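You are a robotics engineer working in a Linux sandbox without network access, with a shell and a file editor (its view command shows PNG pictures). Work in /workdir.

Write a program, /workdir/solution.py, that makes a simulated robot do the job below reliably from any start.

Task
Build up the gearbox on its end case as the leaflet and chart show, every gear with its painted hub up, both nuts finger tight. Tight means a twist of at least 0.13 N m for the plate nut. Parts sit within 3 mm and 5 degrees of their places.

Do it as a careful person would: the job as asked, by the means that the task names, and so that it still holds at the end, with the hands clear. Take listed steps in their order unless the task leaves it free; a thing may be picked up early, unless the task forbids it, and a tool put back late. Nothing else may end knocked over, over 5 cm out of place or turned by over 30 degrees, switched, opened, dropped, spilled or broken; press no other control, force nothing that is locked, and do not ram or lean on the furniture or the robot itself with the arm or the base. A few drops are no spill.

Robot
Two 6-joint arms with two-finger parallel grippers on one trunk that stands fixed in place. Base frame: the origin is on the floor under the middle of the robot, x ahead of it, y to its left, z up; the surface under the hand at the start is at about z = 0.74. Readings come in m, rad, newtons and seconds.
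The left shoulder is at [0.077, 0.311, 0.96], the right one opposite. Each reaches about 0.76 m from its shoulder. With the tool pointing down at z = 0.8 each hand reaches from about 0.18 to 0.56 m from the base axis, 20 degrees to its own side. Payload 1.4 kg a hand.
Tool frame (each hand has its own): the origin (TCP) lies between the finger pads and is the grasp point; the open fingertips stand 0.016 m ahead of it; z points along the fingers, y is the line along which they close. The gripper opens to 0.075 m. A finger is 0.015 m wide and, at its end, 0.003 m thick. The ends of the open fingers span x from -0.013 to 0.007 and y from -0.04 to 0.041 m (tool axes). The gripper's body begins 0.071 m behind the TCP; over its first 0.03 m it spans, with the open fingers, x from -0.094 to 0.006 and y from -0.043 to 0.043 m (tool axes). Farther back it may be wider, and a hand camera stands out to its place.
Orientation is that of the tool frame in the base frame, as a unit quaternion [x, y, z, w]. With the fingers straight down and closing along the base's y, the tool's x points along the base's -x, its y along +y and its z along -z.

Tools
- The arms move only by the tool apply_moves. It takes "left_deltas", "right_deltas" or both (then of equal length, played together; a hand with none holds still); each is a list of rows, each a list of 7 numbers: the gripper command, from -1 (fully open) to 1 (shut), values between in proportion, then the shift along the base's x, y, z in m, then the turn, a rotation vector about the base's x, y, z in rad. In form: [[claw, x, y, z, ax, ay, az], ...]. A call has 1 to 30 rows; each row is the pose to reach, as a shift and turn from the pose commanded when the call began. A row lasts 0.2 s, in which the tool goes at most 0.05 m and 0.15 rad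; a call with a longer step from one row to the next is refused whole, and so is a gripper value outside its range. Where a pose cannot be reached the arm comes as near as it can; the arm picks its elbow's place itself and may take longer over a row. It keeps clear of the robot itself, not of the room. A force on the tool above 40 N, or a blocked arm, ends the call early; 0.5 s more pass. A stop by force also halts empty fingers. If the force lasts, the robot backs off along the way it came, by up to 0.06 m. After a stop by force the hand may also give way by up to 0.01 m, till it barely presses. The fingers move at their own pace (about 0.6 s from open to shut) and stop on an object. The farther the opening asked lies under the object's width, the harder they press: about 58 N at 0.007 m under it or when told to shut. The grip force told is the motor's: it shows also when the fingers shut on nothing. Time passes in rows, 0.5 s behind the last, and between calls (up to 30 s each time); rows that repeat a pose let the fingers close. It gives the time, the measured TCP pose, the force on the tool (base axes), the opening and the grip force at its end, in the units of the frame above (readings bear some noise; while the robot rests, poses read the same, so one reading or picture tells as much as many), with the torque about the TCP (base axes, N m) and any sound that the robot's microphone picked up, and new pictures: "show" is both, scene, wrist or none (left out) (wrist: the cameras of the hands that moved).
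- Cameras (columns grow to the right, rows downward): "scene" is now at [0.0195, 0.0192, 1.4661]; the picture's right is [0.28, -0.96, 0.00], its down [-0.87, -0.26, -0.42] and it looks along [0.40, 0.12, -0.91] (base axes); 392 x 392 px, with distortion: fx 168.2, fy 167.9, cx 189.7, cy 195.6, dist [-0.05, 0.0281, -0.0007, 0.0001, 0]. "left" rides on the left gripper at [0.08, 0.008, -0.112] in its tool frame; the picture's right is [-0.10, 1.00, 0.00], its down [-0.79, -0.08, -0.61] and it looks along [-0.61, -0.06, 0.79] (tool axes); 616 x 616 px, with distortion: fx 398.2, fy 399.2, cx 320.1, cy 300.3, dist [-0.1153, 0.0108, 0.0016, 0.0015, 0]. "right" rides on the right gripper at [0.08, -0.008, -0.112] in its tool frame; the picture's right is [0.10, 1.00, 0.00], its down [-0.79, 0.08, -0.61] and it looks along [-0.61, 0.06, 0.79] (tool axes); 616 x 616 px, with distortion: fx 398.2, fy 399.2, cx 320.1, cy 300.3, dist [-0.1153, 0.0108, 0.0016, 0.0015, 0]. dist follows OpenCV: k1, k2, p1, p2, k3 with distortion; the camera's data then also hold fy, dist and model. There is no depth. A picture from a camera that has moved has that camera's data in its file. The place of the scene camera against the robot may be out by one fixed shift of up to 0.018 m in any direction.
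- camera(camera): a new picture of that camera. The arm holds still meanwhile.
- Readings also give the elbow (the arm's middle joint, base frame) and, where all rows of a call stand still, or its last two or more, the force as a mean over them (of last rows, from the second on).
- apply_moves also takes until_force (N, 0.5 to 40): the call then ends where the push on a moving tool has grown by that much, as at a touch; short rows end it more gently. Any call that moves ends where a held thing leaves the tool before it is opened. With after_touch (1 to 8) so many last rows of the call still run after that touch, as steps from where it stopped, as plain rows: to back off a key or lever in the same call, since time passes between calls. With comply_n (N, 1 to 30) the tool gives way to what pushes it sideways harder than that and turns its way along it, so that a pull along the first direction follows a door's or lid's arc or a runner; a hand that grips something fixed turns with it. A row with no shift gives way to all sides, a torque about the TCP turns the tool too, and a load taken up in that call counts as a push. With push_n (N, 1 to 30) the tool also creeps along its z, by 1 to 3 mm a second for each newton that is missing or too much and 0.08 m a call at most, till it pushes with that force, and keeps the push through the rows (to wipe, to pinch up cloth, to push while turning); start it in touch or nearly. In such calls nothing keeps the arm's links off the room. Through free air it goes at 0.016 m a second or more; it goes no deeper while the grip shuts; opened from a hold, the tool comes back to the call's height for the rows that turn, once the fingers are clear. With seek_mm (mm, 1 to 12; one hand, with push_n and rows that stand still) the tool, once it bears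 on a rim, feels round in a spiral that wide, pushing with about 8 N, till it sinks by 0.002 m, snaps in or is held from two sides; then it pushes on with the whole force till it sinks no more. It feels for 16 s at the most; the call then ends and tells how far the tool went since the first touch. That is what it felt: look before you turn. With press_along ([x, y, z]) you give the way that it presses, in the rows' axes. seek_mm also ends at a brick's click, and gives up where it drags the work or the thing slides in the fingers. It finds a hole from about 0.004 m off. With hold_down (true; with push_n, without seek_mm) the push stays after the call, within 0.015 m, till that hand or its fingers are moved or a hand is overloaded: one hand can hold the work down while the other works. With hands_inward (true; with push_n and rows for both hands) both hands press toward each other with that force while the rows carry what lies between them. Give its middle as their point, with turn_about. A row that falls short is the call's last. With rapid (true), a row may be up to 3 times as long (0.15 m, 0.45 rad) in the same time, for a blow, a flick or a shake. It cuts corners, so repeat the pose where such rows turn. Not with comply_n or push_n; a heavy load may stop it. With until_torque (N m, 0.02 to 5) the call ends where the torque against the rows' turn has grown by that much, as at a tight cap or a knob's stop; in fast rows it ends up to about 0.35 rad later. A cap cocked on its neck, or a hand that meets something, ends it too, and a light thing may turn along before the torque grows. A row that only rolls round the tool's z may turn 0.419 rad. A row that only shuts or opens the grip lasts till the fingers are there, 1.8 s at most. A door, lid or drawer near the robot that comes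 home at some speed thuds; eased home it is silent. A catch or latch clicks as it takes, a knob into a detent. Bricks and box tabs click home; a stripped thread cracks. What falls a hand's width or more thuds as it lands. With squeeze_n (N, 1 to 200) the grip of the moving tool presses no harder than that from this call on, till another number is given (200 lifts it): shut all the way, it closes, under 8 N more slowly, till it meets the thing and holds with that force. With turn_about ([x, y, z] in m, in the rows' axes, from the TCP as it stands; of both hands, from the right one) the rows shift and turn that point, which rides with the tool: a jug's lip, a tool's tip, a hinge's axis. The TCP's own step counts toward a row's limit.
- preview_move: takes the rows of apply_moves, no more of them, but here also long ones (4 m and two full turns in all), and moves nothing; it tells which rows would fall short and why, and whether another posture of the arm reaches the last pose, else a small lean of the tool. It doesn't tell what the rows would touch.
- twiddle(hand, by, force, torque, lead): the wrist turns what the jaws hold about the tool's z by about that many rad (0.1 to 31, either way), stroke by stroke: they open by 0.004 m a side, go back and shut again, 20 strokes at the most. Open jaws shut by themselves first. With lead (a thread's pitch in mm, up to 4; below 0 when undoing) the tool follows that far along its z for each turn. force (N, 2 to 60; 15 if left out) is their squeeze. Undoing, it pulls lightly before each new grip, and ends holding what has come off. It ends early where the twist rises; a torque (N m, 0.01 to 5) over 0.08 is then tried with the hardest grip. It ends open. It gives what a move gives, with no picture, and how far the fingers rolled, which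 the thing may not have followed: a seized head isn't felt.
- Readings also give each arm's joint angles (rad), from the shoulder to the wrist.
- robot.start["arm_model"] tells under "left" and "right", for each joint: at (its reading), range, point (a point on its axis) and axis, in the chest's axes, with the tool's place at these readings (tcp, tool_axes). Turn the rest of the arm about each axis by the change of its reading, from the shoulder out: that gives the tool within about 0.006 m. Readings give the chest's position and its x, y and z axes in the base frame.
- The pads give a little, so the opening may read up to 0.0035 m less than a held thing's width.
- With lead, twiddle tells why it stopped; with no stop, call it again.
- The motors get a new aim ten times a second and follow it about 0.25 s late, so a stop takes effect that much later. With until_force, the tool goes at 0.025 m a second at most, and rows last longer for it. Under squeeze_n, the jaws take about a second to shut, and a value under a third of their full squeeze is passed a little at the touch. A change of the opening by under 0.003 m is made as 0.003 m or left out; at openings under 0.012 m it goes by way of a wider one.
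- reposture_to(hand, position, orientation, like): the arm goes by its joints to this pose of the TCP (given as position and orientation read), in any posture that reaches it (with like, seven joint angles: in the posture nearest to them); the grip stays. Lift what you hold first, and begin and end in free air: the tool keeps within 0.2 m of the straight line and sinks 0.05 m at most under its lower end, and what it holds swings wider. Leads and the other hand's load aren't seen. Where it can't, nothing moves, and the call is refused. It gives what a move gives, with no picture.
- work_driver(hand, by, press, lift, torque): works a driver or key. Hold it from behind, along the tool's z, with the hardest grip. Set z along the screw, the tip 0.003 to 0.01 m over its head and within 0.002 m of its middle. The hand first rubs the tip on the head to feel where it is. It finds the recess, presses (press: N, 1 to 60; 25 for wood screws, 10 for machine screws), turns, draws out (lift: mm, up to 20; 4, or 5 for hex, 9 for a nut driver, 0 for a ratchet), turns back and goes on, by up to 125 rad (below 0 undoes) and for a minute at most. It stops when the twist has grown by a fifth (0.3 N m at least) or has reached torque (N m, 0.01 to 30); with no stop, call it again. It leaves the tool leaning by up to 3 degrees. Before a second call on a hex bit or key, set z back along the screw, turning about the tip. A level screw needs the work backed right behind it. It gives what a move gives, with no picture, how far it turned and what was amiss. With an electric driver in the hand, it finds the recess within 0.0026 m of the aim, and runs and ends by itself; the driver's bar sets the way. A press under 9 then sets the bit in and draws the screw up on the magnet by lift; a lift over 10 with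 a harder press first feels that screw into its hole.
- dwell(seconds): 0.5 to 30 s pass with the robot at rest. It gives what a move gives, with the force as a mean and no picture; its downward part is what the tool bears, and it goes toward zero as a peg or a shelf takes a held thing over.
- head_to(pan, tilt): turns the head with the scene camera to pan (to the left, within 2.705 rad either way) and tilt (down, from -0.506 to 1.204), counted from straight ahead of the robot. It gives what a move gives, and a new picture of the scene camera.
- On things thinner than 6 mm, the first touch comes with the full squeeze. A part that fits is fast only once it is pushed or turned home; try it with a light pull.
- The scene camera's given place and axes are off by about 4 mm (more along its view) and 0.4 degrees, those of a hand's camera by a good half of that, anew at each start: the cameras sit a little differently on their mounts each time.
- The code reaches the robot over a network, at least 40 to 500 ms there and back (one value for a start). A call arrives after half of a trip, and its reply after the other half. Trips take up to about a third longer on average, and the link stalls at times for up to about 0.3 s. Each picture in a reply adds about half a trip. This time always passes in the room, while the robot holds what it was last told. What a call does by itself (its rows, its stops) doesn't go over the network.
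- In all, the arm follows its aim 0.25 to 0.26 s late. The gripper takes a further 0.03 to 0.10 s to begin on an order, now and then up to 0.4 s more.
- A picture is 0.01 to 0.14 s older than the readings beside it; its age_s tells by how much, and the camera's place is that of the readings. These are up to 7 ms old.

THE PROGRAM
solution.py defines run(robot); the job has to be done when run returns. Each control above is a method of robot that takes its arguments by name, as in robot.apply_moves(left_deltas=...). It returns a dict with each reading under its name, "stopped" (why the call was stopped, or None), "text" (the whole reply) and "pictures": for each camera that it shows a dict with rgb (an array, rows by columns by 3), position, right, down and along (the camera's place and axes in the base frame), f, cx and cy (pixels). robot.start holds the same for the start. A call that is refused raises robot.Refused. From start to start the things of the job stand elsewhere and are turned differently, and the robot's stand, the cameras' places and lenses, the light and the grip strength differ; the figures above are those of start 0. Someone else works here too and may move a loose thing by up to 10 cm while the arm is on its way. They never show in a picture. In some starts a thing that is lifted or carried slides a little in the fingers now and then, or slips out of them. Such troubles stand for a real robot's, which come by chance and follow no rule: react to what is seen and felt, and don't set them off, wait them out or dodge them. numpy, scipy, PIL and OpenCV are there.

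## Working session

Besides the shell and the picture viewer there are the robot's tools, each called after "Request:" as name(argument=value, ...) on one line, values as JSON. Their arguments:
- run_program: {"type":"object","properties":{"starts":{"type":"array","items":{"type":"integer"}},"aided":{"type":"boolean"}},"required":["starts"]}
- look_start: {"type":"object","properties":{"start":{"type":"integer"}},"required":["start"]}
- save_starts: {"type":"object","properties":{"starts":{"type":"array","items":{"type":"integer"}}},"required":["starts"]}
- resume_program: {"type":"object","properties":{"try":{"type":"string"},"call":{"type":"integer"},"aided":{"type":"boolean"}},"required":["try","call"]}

Start 0 reads:
t: 0.0
left_position: [0.2598, 0.4553, 1.0293]
left_orientation: [-0.003, 1.0, 0.007, -0.001]
left_force: [-0.3, -0.2, 0.0]
left_ft_torque: [0.01, 0.03, -0.01]
left_gripper_width: 0.075
left_grip_force: 0.0
left_joint angles: [-0.56, 0.075, 0.0, 1.552, 1.51, 1.583, -0.553]
left_elbow: [0.094, 0.3211, 1.223]
right_position: [0.2499, -0.1099, 1.03]
right_orientation: [-0.007, 1.0, 0.0, 0.002]
right_force: [0.7, -0.3, -0.4]
right_ft_torque: [-0.06, -0.04, 0.0]
right_gripper_width: 0.075
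right_grip_force: 0.1
right_joint angles: [0.686, 0.127, 0.0, 1.489, 1.522, 1.574, 0.672]
right_elbow: [0.1011, -0.2658, 1.2219]
chest position: [0.0, 0.0, 0.9601]
chest axes: [[1.0, 0.0, 0.0], [0.0, 1.0, 0.0], [0.0, 0.0, 1.0]]
head pan, tilt: [0.284, 1.141]
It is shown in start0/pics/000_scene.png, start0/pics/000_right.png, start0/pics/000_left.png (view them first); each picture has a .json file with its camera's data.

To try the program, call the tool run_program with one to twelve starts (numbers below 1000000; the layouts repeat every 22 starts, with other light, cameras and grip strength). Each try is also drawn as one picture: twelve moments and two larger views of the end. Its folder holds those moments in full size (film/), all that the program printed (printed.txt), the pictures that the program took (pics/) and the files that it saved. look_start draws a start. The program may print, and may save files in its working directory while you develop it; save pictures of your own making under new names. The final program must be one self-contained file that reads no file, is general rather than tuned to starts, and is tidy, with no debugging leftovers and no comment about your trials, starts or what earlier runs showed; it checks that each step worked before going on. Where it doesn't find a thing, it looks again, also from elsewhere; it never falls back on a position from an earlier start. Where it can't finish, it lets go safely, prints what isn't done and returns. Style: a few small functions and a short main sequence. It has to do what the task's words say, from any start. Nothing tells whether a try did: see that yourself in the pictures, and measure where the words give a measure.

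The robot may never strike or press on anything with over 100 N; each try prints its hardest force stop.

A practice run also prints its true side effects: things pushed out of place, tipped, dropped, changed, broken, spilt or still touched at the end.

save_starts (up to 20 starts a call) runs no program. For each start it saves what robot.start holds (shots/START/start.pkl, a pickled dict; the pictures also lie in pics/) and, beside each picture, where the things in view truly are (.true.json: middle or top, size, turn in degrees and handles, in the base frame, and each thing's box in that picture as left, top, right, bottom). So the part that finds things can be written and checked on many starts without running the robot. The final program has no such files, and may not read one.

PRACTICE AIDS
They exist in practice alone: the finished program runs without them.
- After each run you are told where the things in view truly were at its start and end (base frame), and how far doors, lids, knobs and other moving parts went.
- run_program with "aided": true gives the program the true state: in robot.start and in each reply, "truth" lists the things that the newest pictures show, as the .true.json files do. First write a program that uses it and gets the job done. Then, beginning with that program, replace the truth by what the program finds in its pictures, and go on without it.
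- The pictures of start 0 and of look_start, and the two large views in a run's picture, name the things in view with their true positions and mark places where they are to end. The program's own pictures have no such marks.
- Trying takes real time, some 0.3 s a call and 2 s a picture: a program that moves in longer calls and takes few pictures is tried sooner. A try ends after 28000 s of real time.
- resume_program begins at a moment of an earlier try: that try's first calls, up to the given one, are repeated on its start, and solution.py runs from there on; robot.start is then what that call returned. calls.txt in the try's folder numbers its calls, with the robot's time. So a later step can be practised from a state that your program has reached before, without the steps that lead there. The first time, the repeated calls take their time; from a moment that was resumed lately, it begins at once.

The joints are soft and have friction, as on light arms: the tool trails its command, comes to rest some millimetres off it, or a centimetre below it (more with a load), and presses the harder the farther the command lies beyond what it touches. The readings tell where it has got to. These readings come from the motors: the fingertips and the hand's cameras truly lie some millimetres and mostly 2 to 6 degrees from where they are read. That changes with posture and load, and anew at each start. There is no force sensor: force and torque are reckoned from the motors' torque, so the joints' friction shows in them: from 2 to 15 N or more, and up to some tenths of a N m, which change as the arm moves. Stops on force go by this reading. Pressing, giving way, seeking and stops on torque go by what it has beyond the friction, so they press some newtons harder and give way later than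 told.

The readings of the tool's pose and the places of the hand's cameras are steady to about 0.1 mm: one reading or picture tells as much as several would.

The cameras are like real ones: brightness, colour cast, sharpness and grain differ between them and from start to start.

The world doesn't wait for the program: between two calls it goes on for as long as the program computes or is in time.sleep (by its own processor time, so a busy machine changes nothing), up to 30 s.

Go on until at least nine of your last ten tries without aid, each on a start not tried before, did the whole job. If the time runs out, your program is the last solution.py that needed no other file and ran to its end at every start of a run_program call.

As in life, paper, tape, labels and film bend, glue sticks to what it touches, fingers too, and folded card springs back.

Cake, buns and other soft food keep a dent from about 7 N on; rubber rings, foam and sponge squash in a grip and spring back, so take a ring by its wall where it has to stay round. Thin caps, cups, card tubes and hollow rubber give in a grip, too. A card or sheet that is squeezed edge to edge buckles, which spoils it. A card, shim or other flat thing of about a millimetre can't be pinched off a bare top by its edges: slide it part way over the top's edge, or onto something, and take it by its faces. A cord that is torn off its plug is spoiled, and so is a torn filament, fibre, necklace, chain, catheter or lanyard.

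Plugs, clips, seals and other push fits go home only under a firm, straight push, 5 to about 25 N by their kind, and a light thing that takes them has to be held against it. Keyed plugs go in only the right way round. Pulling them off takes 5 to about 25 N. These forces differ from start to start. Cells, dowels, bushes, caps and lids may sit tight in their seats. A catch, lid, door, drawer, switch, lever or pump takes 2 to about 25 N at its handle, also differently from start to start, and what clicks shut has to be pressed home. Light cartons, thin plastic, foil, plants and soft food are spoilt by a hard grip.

```bash
cd /workdir; ls -laR . | head -60; nproc; free -g; python3 -c "import cv2, numpy, scipy; print(cv2.__version__, numpy.__version__, scipy.__version__)"
```

```text
.:
total 16
drwxr-xr-x  4 agent agent 4096 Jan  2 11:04 .
drwxr-xr-x 22 root  root  4096 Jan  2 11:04 ..
drwxr-xr-x  2 agent agent 4096 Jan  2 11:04 pics
drwxr-xr-x  3 agent agent 4096 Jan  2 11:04 start0

./pics:
total 8
drwxr-xr-x 2 agent agent 4096 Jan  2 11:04 .
drwxr-xr-x 4 agent agent 4096 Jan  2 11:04 ..

./start0:
total 12
drwxr-xr-x 3 agent agent 4096 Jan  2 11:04 .
drwxr-xr-x 4 agent agent 4096 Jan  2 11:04 ..
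drwxr-xr-x 2 agent agent 4096 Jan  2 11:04 pics

./start0/pics:
total 1268
drwxr-xr-x 2 agent agent   4096 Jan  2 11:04 .
drwxr-xr-x 3 agent agent   4096 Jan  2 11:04 ..
-rw-r--r-- 1 agent agent    277 Jan  1  1970 000_left.json
-rw-r--r-- 1 agent agent 469769 Jan  1  1970 000_left.png
-rw-r--r-- 1 agent agent    278 Jan  1  1970 000_right.json
-rw-r--r-- 1 agent agent 520857 Jan  1  1970 000_right.png
-rw-r--r-- 1 agent agent    272 Jan  1  1970 000_scene.json
-rw-r--r-- 1 agent agent 281505 Jan  1  1970 000_scene.png
2
               total        used        free      shared  buff/cache   available
Mem:               3           0           3           0           0           3
Swap:              0           0           0
4.12.0 2.3.5 1.16.1
```

View /workdir/start0/pics/000_scene.png

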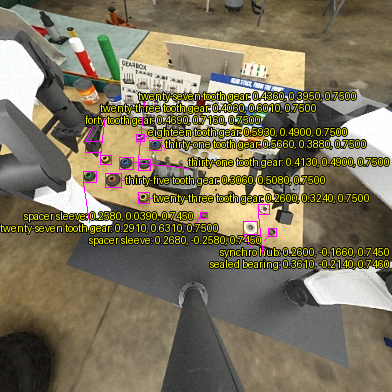

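View /workdir/start0/pics/000_right.png

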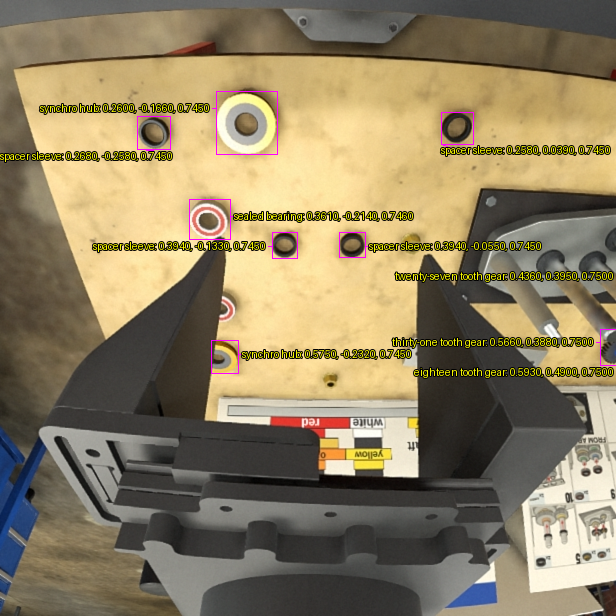

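View /workdir/start0/pics/000_left.png

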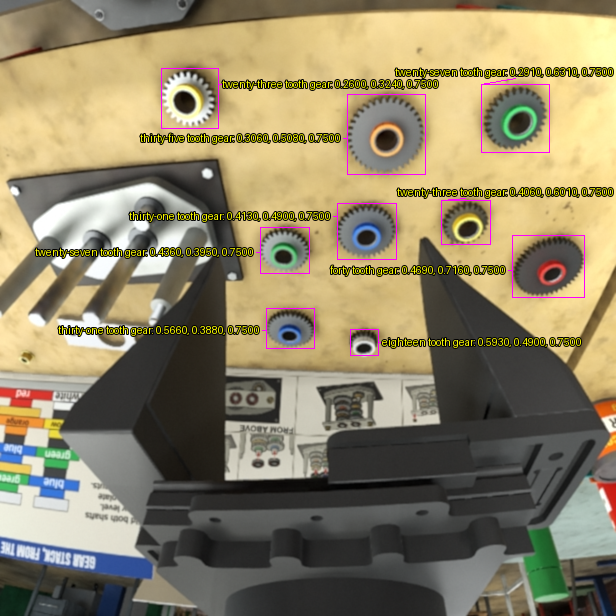

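Request:
save_starts(starts=[0,1,2,3,4,5,6,7,8,9,10,11,12,13,14,15,16,17,18,19])

```text
shots/0: start.pkl, pics/000_scene.true.json, pics/000_right.true.json, pics/000_left.true.json
shots/1: start.pkl, pics/000_scene.true.json, pics/000_right.true.json, pics/000_left.true.json
shots/2: start.pkl, pics/000_scene.true.json, pics/000_right.true.json, pics/000_left.true.json
shots/3: start.pkl, pics/000_scene.true.json, pics/000_right.true.json, pics/000_left.true.json
shots/4: start.pkl, pics/000_scene.true.json, pics/000_right.true.json, pics/000_left.true.json
shots/5: start.pkl, pics/000_scene.true.json, pics/000_right.true.json, pics/000_left.true.json
shots/6: start.pkl, pics/000_scene.true.json, pics/000_right.true.json, pics/000_left.true.json
shots/7: start.pkl, pics/000_scene.true.json, pics/000_right.true.json, pics/000_left.true.json
shots/8: start.pkl, pics/000_scene.true.json, pics/000_right.true.json, pics/000_left.true.json
shots/9: start.pkl, pics/000_scene.true.json, pics/000_right.true.json, pics/000_left.true.json
shots/10: start.pkl, pics/000_scene.true.json, pics/000_right.true.json, pics/000_left.true.json
shots/11: start.pkl, pics/000_scene.true.json, pics/000_right.true.json, pics/000_left.true.json
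shots/12: start.pkl, pics/000_scene.true.json, pics/000_right.true.json, pics/000_left.true.json
shots/13: start.pkl, pics/000_scene.true.json, pics/000_right.true.json, pics/000_left.true.json
shots/14: start.pkl, pics/000_scene.true.json, pics/000_right.true.json, pics/000_left.true.json
shots/15: start.pkl, pics/000_scene.true.json, pics/000_right.true.json, pics/000_left.true.json
shots/16: start.pkl, pics/000_scene.true.json, pics/000_right.true.json, pics/000_left.true.json
shots/17: start.pkl, pics/000_scene.true.json, pics/000_right.true.json, pics/000_left.true.json
shots/18: start.pkl, pics/000_scene.true.json, pics/000_right.true.json, pics/000_left.true.json
shots/19: start.pkl, pics/000_scene.true.json, pics/000_right.true.json, pics/000_left.true.json
```

```bash
cd /workdir; cat start0/pics/*.json; ls shots shots/0 shots/0/pics
```

```text
{"position": [0.1813, 0.4608, 1.1407], "right": [0.0908, 0.9958, 0.0138], "down": [0.7883, -0.0804, 0.6101], "along": [0.6085, -0.0445, -0.7922], "f": 398.2, "cx": 320.1, "cy": 300.3, "fy": 399.2, "dist": [-0.1153, 0.0108, 0.0016, 0.0015, 0], "model": "radial", "age_s": 0.035}{"position": [0.1702, -0.1182, 1.1424], "right": [-0.1106, 0.9939, -0.0006], "down": [0.7829, 0.0876, 0.6159], "along": [0.6121, 0.0677, -0.7879], "f": 398.2, "cx": 320.1, "cy": 300.3, "fy": 399.2, "dist": [-0.1153, 0.0108, 0.0016, 0.0015, 0], "model": "radial", "age_s": 0.044}{"position": [0.0195, 0.0192, 1.4661], "right": [0.2807, -0.9598, 0.0], "down": [-0.8724, -0.2552, -0.4169], "along": [0.4001, 0.117, -0.909], "f": 168.2, "cx": 189.7, "cy": 195.6, "fy": 167.9, "dist": [-0.05, 0.0281, -0.0007, 0.0001, 0], "model": "radial", "age_s": 0.04}shots:
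0
1
10
11
12
13
14
15
16
17
18
19
2
3
4
5
6
7
8
9

shots/0:
pics
start.pkl

shots/0/pics:
000_left.json
000_left.png
000_left.true.json
000_right.json
000_right.png
000_right.true.json
000_scene.json
000_scene.png
000_scene.true.json
```

```bash
cd /workdir; cat shots/0/pics/000_scene.true.json; echo; cat shots/0/pics/000_right.true.json; echo;  cat shots/0/pics/000_left.true.json; echo; python3 -c "
import pickle
d=pickle.load(open('shots/0/start.pkl','rb'))
for k,v in d.items():
    if k!='pictures': print(k, ':', v)
for k,v in d['pictures'].items():
    print(k, {a:(b if a!='rgb' else b.shape) for a,b in v.items()})
"
```

```text
{"time_s": 0.0, "things": [{"name": "eighteen tooth gear", "centre": [0.593, 0.49, 0.75], "size": [0.035, 0.035, 0.02], "yaw": -88.0, "tilt": 0, "foot_top_z": [0.74, 0.76], "box": [136, 134, 144, 141]}, {"name": "forty tooth gear", "centre": [0.469, 0.716, 0.75], "size": [0.079, 0.079, 0.02], "yaw": -24.0, "tilt": 0, "foot_top_z": [0.74, 0.76], "box": [85, 141, 101, 152]}, {"name": "twenty-three tooth gear", "centre": [0.406, 0.601, 0.75], "size": [0.045, 0.045, 0.02], "yaw": -47.0, "tilt": 0, "foot_top_z": [0.74, 0.76], "box": [100, 155, 111, 164]}, {"name": "spacer sleeve", "centre": [0.394, -0.055, 0.745], "size": [0.028, 0.028, 0.01], "yaw": -145.0, "tilt": 0, "foot_top_z": [0.74, 0.75]}, {"name": "synchro hub", "centre": [0.575, -0.232, 0.745], "size": [0.056, 0.056, 0.01], "yaw": -58.0, "tilt": 0, "foot_top_z": [0.74, 0.75]}, {"name": "twenty-three tooth gear", "centre": [0.26, 0.324, 0.75], "size": [0.045, 0.045, 0.02], "yaw": 103.0, "tilt": 0, "foot_top_z": [0.74, 0.76], "box": [138, 192, 149, 203]}, {"name": "thirty-five tooth gear", "centre": [0.306, 0.508, 0.75], "size": [0.069, 0.069, 0.02], "yaw": 41.0, "tilt": 0, "foot_top_z":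 [0.74, 0.76], "box": [105, 173, 121, 187]}, {"name": "spacer sleeve", "centre": [0.268, -0.258, 0.745], "size": [0.028, 0.028, 0.01], "yaw": 68.0, "tilt": 0, "foot_top_z": [0.74, 0.75], "box": [268, 228, 276, 236]}, {"name": "spacer sleeve", "centre": [0.394, -0.133, 0.745], "size": [0.028, 0.028, 0.01], "yaw": 134.0, "tilt": 0, "foot_top_z": [0.74, 0.75]}, {"name": "twenty-seven tooth gear", "centre": [0.291, 0.631, 0.75], "size": [0.053, 0.053, 0.02], "yaw": 57.0, "tilt": 0, "foot_top_z": [0.74, 0.76], "box": [83, 171, 96, 182]}, {"name": "thirty-one tooth gear", "centre": [0.413, 0.49, 0.75], "size": [0.061, 0.061, 0.02], "yaw": 100.0, "tilt": 0, "foot_top_z": [0.74, 0.76], "box": [119, 157, 133, 169]}, {"name": "spacer sleeve", "centre": [0.258, 0.039, 0.745], "size": [0.028, 0.028, 0.01], "yaw": 49.0, "tilt": 0, "foot_top_z": [0.74, 0.75], "box": [200, 212, 207, 218]}, {"name": "synchro hub", "centre": [0.26, -0.166, 0.745], "size": [0.056, 0.056, 0.01], "yaw": -34.0, "tilt": 0, "foot_top_z": [0.74, 0.75], "box": [243, 221, 257, 234]}, {"name": "thirty-one tooth gear", "centre": [0.566, 0.388, 0.75], "size": [0.061, 0.061, 0.02], "yaw": 22.0, "tilt": 0, "foot_top_z": [0.74, 0.76], "box": [149, 140, 161, 150]}, {"name": "twenty-seven tooth gear", "centre": [0.436, 0.395, 0.75], "size": [0.053, 0.053, 0.02], "yaw": 158.0, "tilt": 0, "foot_top_z": [0.74, 0.76], "box": [138, 159, 150, 170]}, {"name": "sealed bearing", "centre": [0.361, -0.214, 0.746], "size": [0.042, 0.042, 0.012], "yaw": -64.0, "tilt": 0, "foot_top_z": [0.74, 0.752], "box": [258, 204, 269, 214]}]}
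{"time_s": 0.0, "things": [{"name": "eighteen tooth gear", "centre": [0.593, 0.49, 0.75], "size": [0.035, 0.035, 0.02], "yaw": -88.0, "tilt": 0, "foot_top_z": [0.74, 0.76], "box": [651, 346, 673, 370]}, {"name": "forty tooth gear", "centre": [0.469, 0.716, 0.75], "size": [0.079, 0.079, 0.02], "yaw": -24.0, "tilt": 0, "foot_top_z": [0.74, 0.76]}, {"name": "twenty-three tooth gear", "centre": [0.406, 0.601, 0.75], "size": [0.045, 0.045, 0.02], "yaw": -47.0, "tilt": 0, "foot_top_z": [0.74, 0.76]}, {"name": "spacer sleeve", "centre": [0.394, -0.055, 0.745], "size": [0.028, 0.028, 0.01], "yaw": -145.0, "tilt": 0, "foot_top_z": [0.74, 0.75], "box": [339, 232, 365, 257]}, {"name": "synchro hub", "centre": [0.575, -0.232, 0.745], "size": [0.056, 0.056, 0.01], "yaw": -58.0, "tilt": 0, "foot_top_z": [0.74, 0.75], "box": [211, 340, 238, 373]}, {"name": "twenty-three tooth gear", "centre": [0.26, 0.324, 0.75], "size": [0.045, 0.045, 0.02], "yaw": 103.0, "tilt": 0, "foot_top_z": [0.74, 0.76]}, {"name": "thirty-five tooth gear", "centre": [0.306, 0.508, 0.75], "size": [0.069, 0.069, 0.02], "yaw": 41.0, "tilt": 0, "foot_top_z": [0.74, 0.76]}, {"name": "spacer sleeve", "centre": [0.268, -0.258, 0.745], "size": [0.028, 0.028, 0.01], "yaw": 68.0, "tilt": 0, "foot_top_z": [0.74, 0.75], "box": [137, 116, 170, 149]}, {"name": "spacer sleeve", "centre": [0.394, -0.133, 0.745], "size": [0.028, 0.028, 0.01], "yaw": 134.0, "tilt": 0, "foot_top_z": [0.74, 0.75], "box": [272, 232, 297, 258]}, {"name": "twenty-seven tooth gear", "centre": [0.291, 0.631, 0.75], "size": [0.053, 0.053, 0.02], "yaw": 57.0, "tilt": 0, "foot_top_z": [0.74, 0.76]}, {"name": "thirty-one tooth gear", "centre": [0.413, 0.49, 0.75], "size": [0.061, 0.061, 0.02], "yaw": 100.0, "tilt": 0, "foot_top_z": [0.74, 0.76]}, {"name": "spacer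 sleeve", "centre": [0.258, 0.039, 0.745], "size": [0.028, 0.028, 0.01], "yaw": 49.0, "tilt": 0, "foot_top_z": [0.74, 0.75], "box": [441, 112, 473, 144]}, {"name": "synchro hub", "centre": [0.26, -0.166, 0.745], "size": [0.056, 0.056, 0.01], "yaw": -34.0, "tilt": 0, "foot_top_z": [0.74, 0.75], "box": [216, 91, 277, 154]}, {"name": "thirty-one tooth gear", "centre": [0.566, 0.388, 0.75], "size": [0.061, 0.061, 0.02], "yaw": 22.0, "tilt": 0, "foot_top_z": [0.74, 0.76], "box": [600, 329, 643, 365]}, {"name": "twenty-seven tooth gear", "centre": [0.436, 0.395, 0.75], "size": [0.053, 0.053, 0.02], "yaw": 158.0, "tilt": 0, "foot_top_z": [0.74, 0.76], "box": [653, 259, 674, 296]}, {"name": "sealed bearing", "centre": [0.361, -0.214, 0.746], "size": [0.042, 0.042, 0.012], "yaw": -64.0, "tilt": 0, "foot_top_z": [0.74, 0.752], "box": [189, 199, 230, 239]}]}
{"time_s": 0.0, "things": [{"name": "eighteen tooth gear", "centre": [0.593, 0.49, 0.75], "size": [0.035, 0.035, 0.02], "yaw": -88.0, "tilt": 0, "foot_top_z": [0.74, 0.76], "box": [350, 329, 378, 355]}, {"name": "forty tooth gear", "centre": [0.469, 0.716, 0.75], "size": [0.079, 0.079, 0.02], "yaw": -24.0, "tilt": 0, "foot_top_z": [0.74, 0.76], "box": [512, 235, 584, 297]}, {"name": "twenty-three tooth gear", "centre": [0.406, 0.601, 0.75], "size": [0.045, 0.045, 0.02], "yaw": -47.0, "tilt": 0, "foot_top_z": [0.74, 0.76], "box": [441, 200, 490, 244]}, {"name": "spacer sleeve", "centre": [0.394, -0.055, 0.745], "size": [0.028, 0.028, 0.01], "yaw": -145.0, "tilt": 0, "foot_top_z": [0.74, 0.75]}, {"name": "synchro hub", "centre": [0.575, -0.232, 0.745], "size": [0.056, 0.056, 0.01], "yaw": -58.0, "tilt": 0, "foot_top_z": [0.74, 0.75]}, {"name": "twenty-three tooth gear", "centre": [0.26, 0.324, 0.75], "size": [0.045, 0.045, 0.02],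 "yaw": 103.0, "tilt": 0, "foot_top_z": [0.74, 0.76], "box": [161, 68, 218, 128]}, {"name": "thirty-five tooth gear", "centre": [0.306, 0.508, 0.75], "size": [0.069, 0.069, 0.02], "yaw": 41.0, "tilt": 0, "foot_top_z": [0.74, 0.76], "box": [347, 94, 425, 174]}, {"name": "spacer sleeve", "centre": [0.268, -0.258, 0.745], "size": [0.028, 0.028, 0.01], "yaw": 68.0, "tilt": 0, "foot_top_z": [0.74, 0.75]}, {"name": "spacer sleeve", "centre": [0.394, -0.133, 0.745], "size": [0.028, 0.028, 0.01], "yaw": 134.0, "tilt": 0, "foot_top_z": [0.74, 0.75]}, {"name": "twenty-seven tooth gear", "centre": [0.291, 0.631, 0.75], "size": [0.053, 0.053, 0.02], "yaw": 57.0, "tilt": 0, "foot_top_z": [0.74, 0.76], "box": [481, 84, 549, 152]}, {"name": "thirty-one tooth gear", "centre": [0.413, 0.49, 0.75], "size": [0.061, 0.061, 0.02], "yaw": 100.0, "tilt": 0, "foot_top_z": [0.74, 0.76], "box": [337, 203, 396, 259]}, {"name": "spacer sleeve", "centre": [0.258, 0.039, 0.745], "size": [0.028, 0.028, 0.01], "yaw": 49.0, "tilt": 0, "foot_top_z": [0.74, 0.75]}, {"name": "synchro hub", "centre": [0.26, -0.166, 0.745], "size": [0.056, 0.056, 0.01], "yaw": -34.0, "tilt": 0, "foot_top_z": [0.74, 0.75]}, {"name": "thirty-one tooth gear", "centre": [0.566, 0.388, 0.75], "size": [0.061, 0.061, 0.02], "yaw": 22.0, "tilt": 0, "foot_top_z": [0.74, 0.76], "box": [266, 308, 314, 348]}, {"name": "twenty-seven tooth gear", "centre": [0.436, 0.395, 0.75], "size": [0.053, 0.053, 0.02], "yaw": 158.0, "tilt": 0, "foot_top_z": [0.74, 0.76], "box": [260, 227, 309, 273]}, {"name": "sealed bearing", "centre": [0.361, -0.214, 0.746], "size": [0.042, 0.042, 0.012], "yaw": -64.0, "tilt": 0, "foot_top_z": [0.74, 0.752]}]}
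stopped : None
text : t: 0.0
left_position: [0.2598, 0.4553, 1.0293]
left_orientation: [-0.003, 1.0, 0.007, -0.001]
left_force: [-0.3, -0.2, 0.0]
left_ft_torque: [0.01, 0.03, -0.01]
left_gripper_width: 0.075
left_grip_force: 0.0
left_joint angles: [-0.56, 0.075, 0.0, 1.552, 1.51, 1.583, -0.553]
left_elbow: [0.094, 0.3211, 1.223]
right_position: [0.2499, -0.1099, 1.03]
right_orientation: [-0.007, 1.0, 0.0, 0.002]
right_force: [0.7, -0.3, -0.4]
right_ft_torque: [-0.06, -0.04, 0.0]
right_gripper_width: 0.075
right_grip_force: 0.1
right_joint angles: [0.686, 0.127, 0.0, 1.489, 1.522, 1.574, 0.672]
right_elbow: [0.1011, -0.2658, 1.2219]
chest position: [0.0, 0.0, 0.9601]
chest axes: [[1.0, 0.0, 0.0], [0.0, 1.0, 0.0], [0.0, 0.0, 1.0]]
head pan, tilt: [0.284, 1.141]
t : 0.0
left_position : [0.2598, 0.4553, 1.0293]
left_orientation : [-0.003, 1.0, 0.007, -0.001]
left_force : [-0.3, -0.2, 0.0]
left_ft_torque : [0.01, 0.03, -0.01]
left_gripper_width : 0.075
left_grip_force : 0.0
left_joint angles : [-0.56, 0.075, 0.0, 1.552, 1.51, 1.583, -0.553]
left_elbow : [0.094, 0.3211, 1.223]
right_position : [0.2499, -0.1099, 1.03]
right_orientation : [-0.007, 1.0, 0.0, 0.002]
right_force : [0.7, -0.3, -0.4]
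right_ft_torque : [-0.06, -0.04, 0.0]
right_gripper_width : 0.075
right_grip_force : 0.1
right_joint angles : [0.686, 0.127, 0.0, 1.489, 1.522, 1.574, 0.672]
right_elbow : [0.1011, -0.2658, 1.2219]
chest position : [0.0, 0.0, 0.9601]
chest axes : [[1.0, 0.0, 0.0], [0.0, 1.0, 0.0], [0.0, 0.0, 1.0]]
head pan, tilt : [0.284, 1.141]
arm_model : {'left': {'at': [-0.56095, 0.07505, 0.0, 1.55142, 1.50936, 1.58354, -0.55327], 'range': [[-2.58309, 3.01942], [-1.53589, 2.05949], [0.0, 0.0], [0.03491, 3.05433], [-1.53589, 1.53589], [0.03491, 3.10669], [-2.05949, 2.05949]], 'point': [[0.06, 0.3, -0.0409], [0.0769, 0.3106, 0.0], [0.0769, 0.3106, 0.0], [0.0937, 0.3212, 0.2633], [0.3037, 0.4531, 0.3095], [0.3375, 0.4743, 0.2358], [0.3039, 0.4538, 0.2003]], 'axis': [[0.0, 0.0, -1.0], [-0.532, 0.8467, 0.0], [0.0, 0.0, 0.0], [-0.532, 0.8467, 0.0], [-0.532, 0.8467, 0.0], [0.8467, 0.532, 0.0057], [0.0019, -0.0138, 0.9999]], 'slides': [False, False, False, False, False, False, False], 'tcp': [0.2597, 0.4553, 0.0693], 'tool_axes': [[-1.0, -0.0077, 0.0018], [-0.0077, 0.9999, 0.0139], [-0.0019, 0.0138, -0.9999]]}, 'right': {'at': [0.68644, 0.12776, 0.0, 1.48911, 1.52175, 1.57359, 0.6723], 'range': [[-2.58309, 3.01942], [-1.53589, 2.05949], [0.0, 0.0], [0.03491, 3.05433], [-1.53589, 1.53589], [0.03491, 3.10669], [-2.05949, 2.05949]], 'point': [[0.06, -0.3, -0.0409], [0.0755, -0.2873, 0.0], [0.0755, -0.2873, 0.0], [0.1015, -0.266, 0.2618], [0.2929, -0.1091, 0.3105], [0.3237, -0.084, 0.2366], [0.2932, -0.109, 0.2012]], 'axis': [[0.0, 0.0, 1.0], [-0.6338, 0.7735, 0.0], [0.0, 0.0, 0.0], [-0.6338, 0.7735, 0.0], [-0.6338, 0.7735, 0.0], [-0.7735, -0.6337, -0.003], [0.0041, -0.0002, -1.0]], 'slides': [False, False, False, False, False, False, False], 'tcp': [0.2498, -0.1097, 0.07], 'tool_axes': [[-0.9999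, -0.014, -0.0041], [-0.014, 0.9999, -0.0003], [0.0041, -0.0002, -1.0]]}}
scene {'position': array([0.0195, 0.0192, 1.4661]), 'right': array([ 0.2807, -0.9598,  0.    ]), 'down': array([-0.8724, -0.2552, -0.4169]), 'along': array([ 0.4001,  0.117 , -0.909 ]), 'f': 168.2, 'cx': 189.7, 'cy': 195.6, 'fy': 167.9, 'dist': array([-0.05  ,  0.0281, -0.0007,  0.0001,  0.    ]), 'model': 'radial', 'age_s': 0.04, 'rgb': (392, 392, 3)}
right {'position': array([ 0.1702, -0.1182,  1.1424]), 'right': array([-1.106e-01,  9.939e-01, -6.000e-04]), 'down': array([0.7829, 0.0876, 0.6159]), 'along': array([ 0.6121,  0.0677, -0.7879]), 'f': 398.2, 'cx': 320.1, 'cy': 300.3, 'fy': 399.2, 'dist': array([-0.1153,  0.0108,  0.0016,  0.0015,  0.    ]), 'model': 'radial', 'age_s': 0.044, 'rgb': (616, 616, 3)}
left {'position': array([0.1813, 0.4608, 1.1407]), 'right': array([0.0908, 0.9958, 0.0138]), 'down': array([ 0.7883, -0.0804,  0.6101]), 'along': array([ 0.6085, -0.0445, -0.7922]), 'f': 398.2, 'cx': 320.1, 'cy': 300.3, 'fy': 399.2, 'dist': array([-0.1153,  0.0108,  0.0016,  0.0015,  0.    ]), 'model': 'radial', 'age_s': 0.035, 'rgb': (616, 616, 3)}
```

Request:
look_start(start=1)

```text
t: 0.0
left_position: [0.3058, 0.3005, 1.0269]
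left_orientation: [0.01, 1.0, 0.006, 0.002]
left_force: [-0.2, -0.2, -0.2]
left_ft_torque: [-0.01, -0.01, 0.0]
left_gripper_width: 0.075
left_grip_force: 0.1
left_joint angles: [0.007, 0.077, 0.0, 1.559, 1.503, 1.583, -0.012]
left_elbow: [0.1001, 0.2999, 1.2229]
right_position: [0.2739, -0.1899, 1.0297]
right_orientation: [-0.003, 1.0, 0.004, -0.002]
right_force: [0.9, -0.5, -0.6]
right_ft_torque: [0.03, 0.01, 0.01]
right_gripper_width: 0.075
right_grip_force: 0.0
right_joint angles: [0.4, 0.047, 0.0, 1.58, 1.515, 1.562, 0.393]
right_elbow: [0.0898, -0.2871, 1.2241]
chest position: [-0.0002, 0.0001, 0.96]
chest axes: [[1.0, -0.0004, 0.0], [0.0004, 1.0, 0.0], [0.0, 0.0, 1.0]]
head pan, tilt: [0.105, 0.883]
pictures: runs/002_start1/pics/000_scene.png, runs/002_start1/pics/000_right.png, runs/002_start1/pics/000_left.png
```

```bash
cd /workdir; python3 -c "
import cv2,numpy as np
ims=[cv2.imread(f'shots/{i}/pics/000_scene.png') for i in range(20)]
for k in range(2):
  rows=[np.hstack(ims[k*12+r*4:k*12+r*4+4]) for r in range(3 if k==0 else 2)]
  cv2.imwrite(f'pics/scenes{k}.png',np.vstack(rows))
im=cv2.imread('shots/0/pics/000_scene.png')
cv2.imwrite('pics/s0.png',cv2.resize(im[40:260,60:330],None,fx=4,fy=4,interpolation=cv2.INTER_CUBIC))
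"
```

```text
(no output)
```

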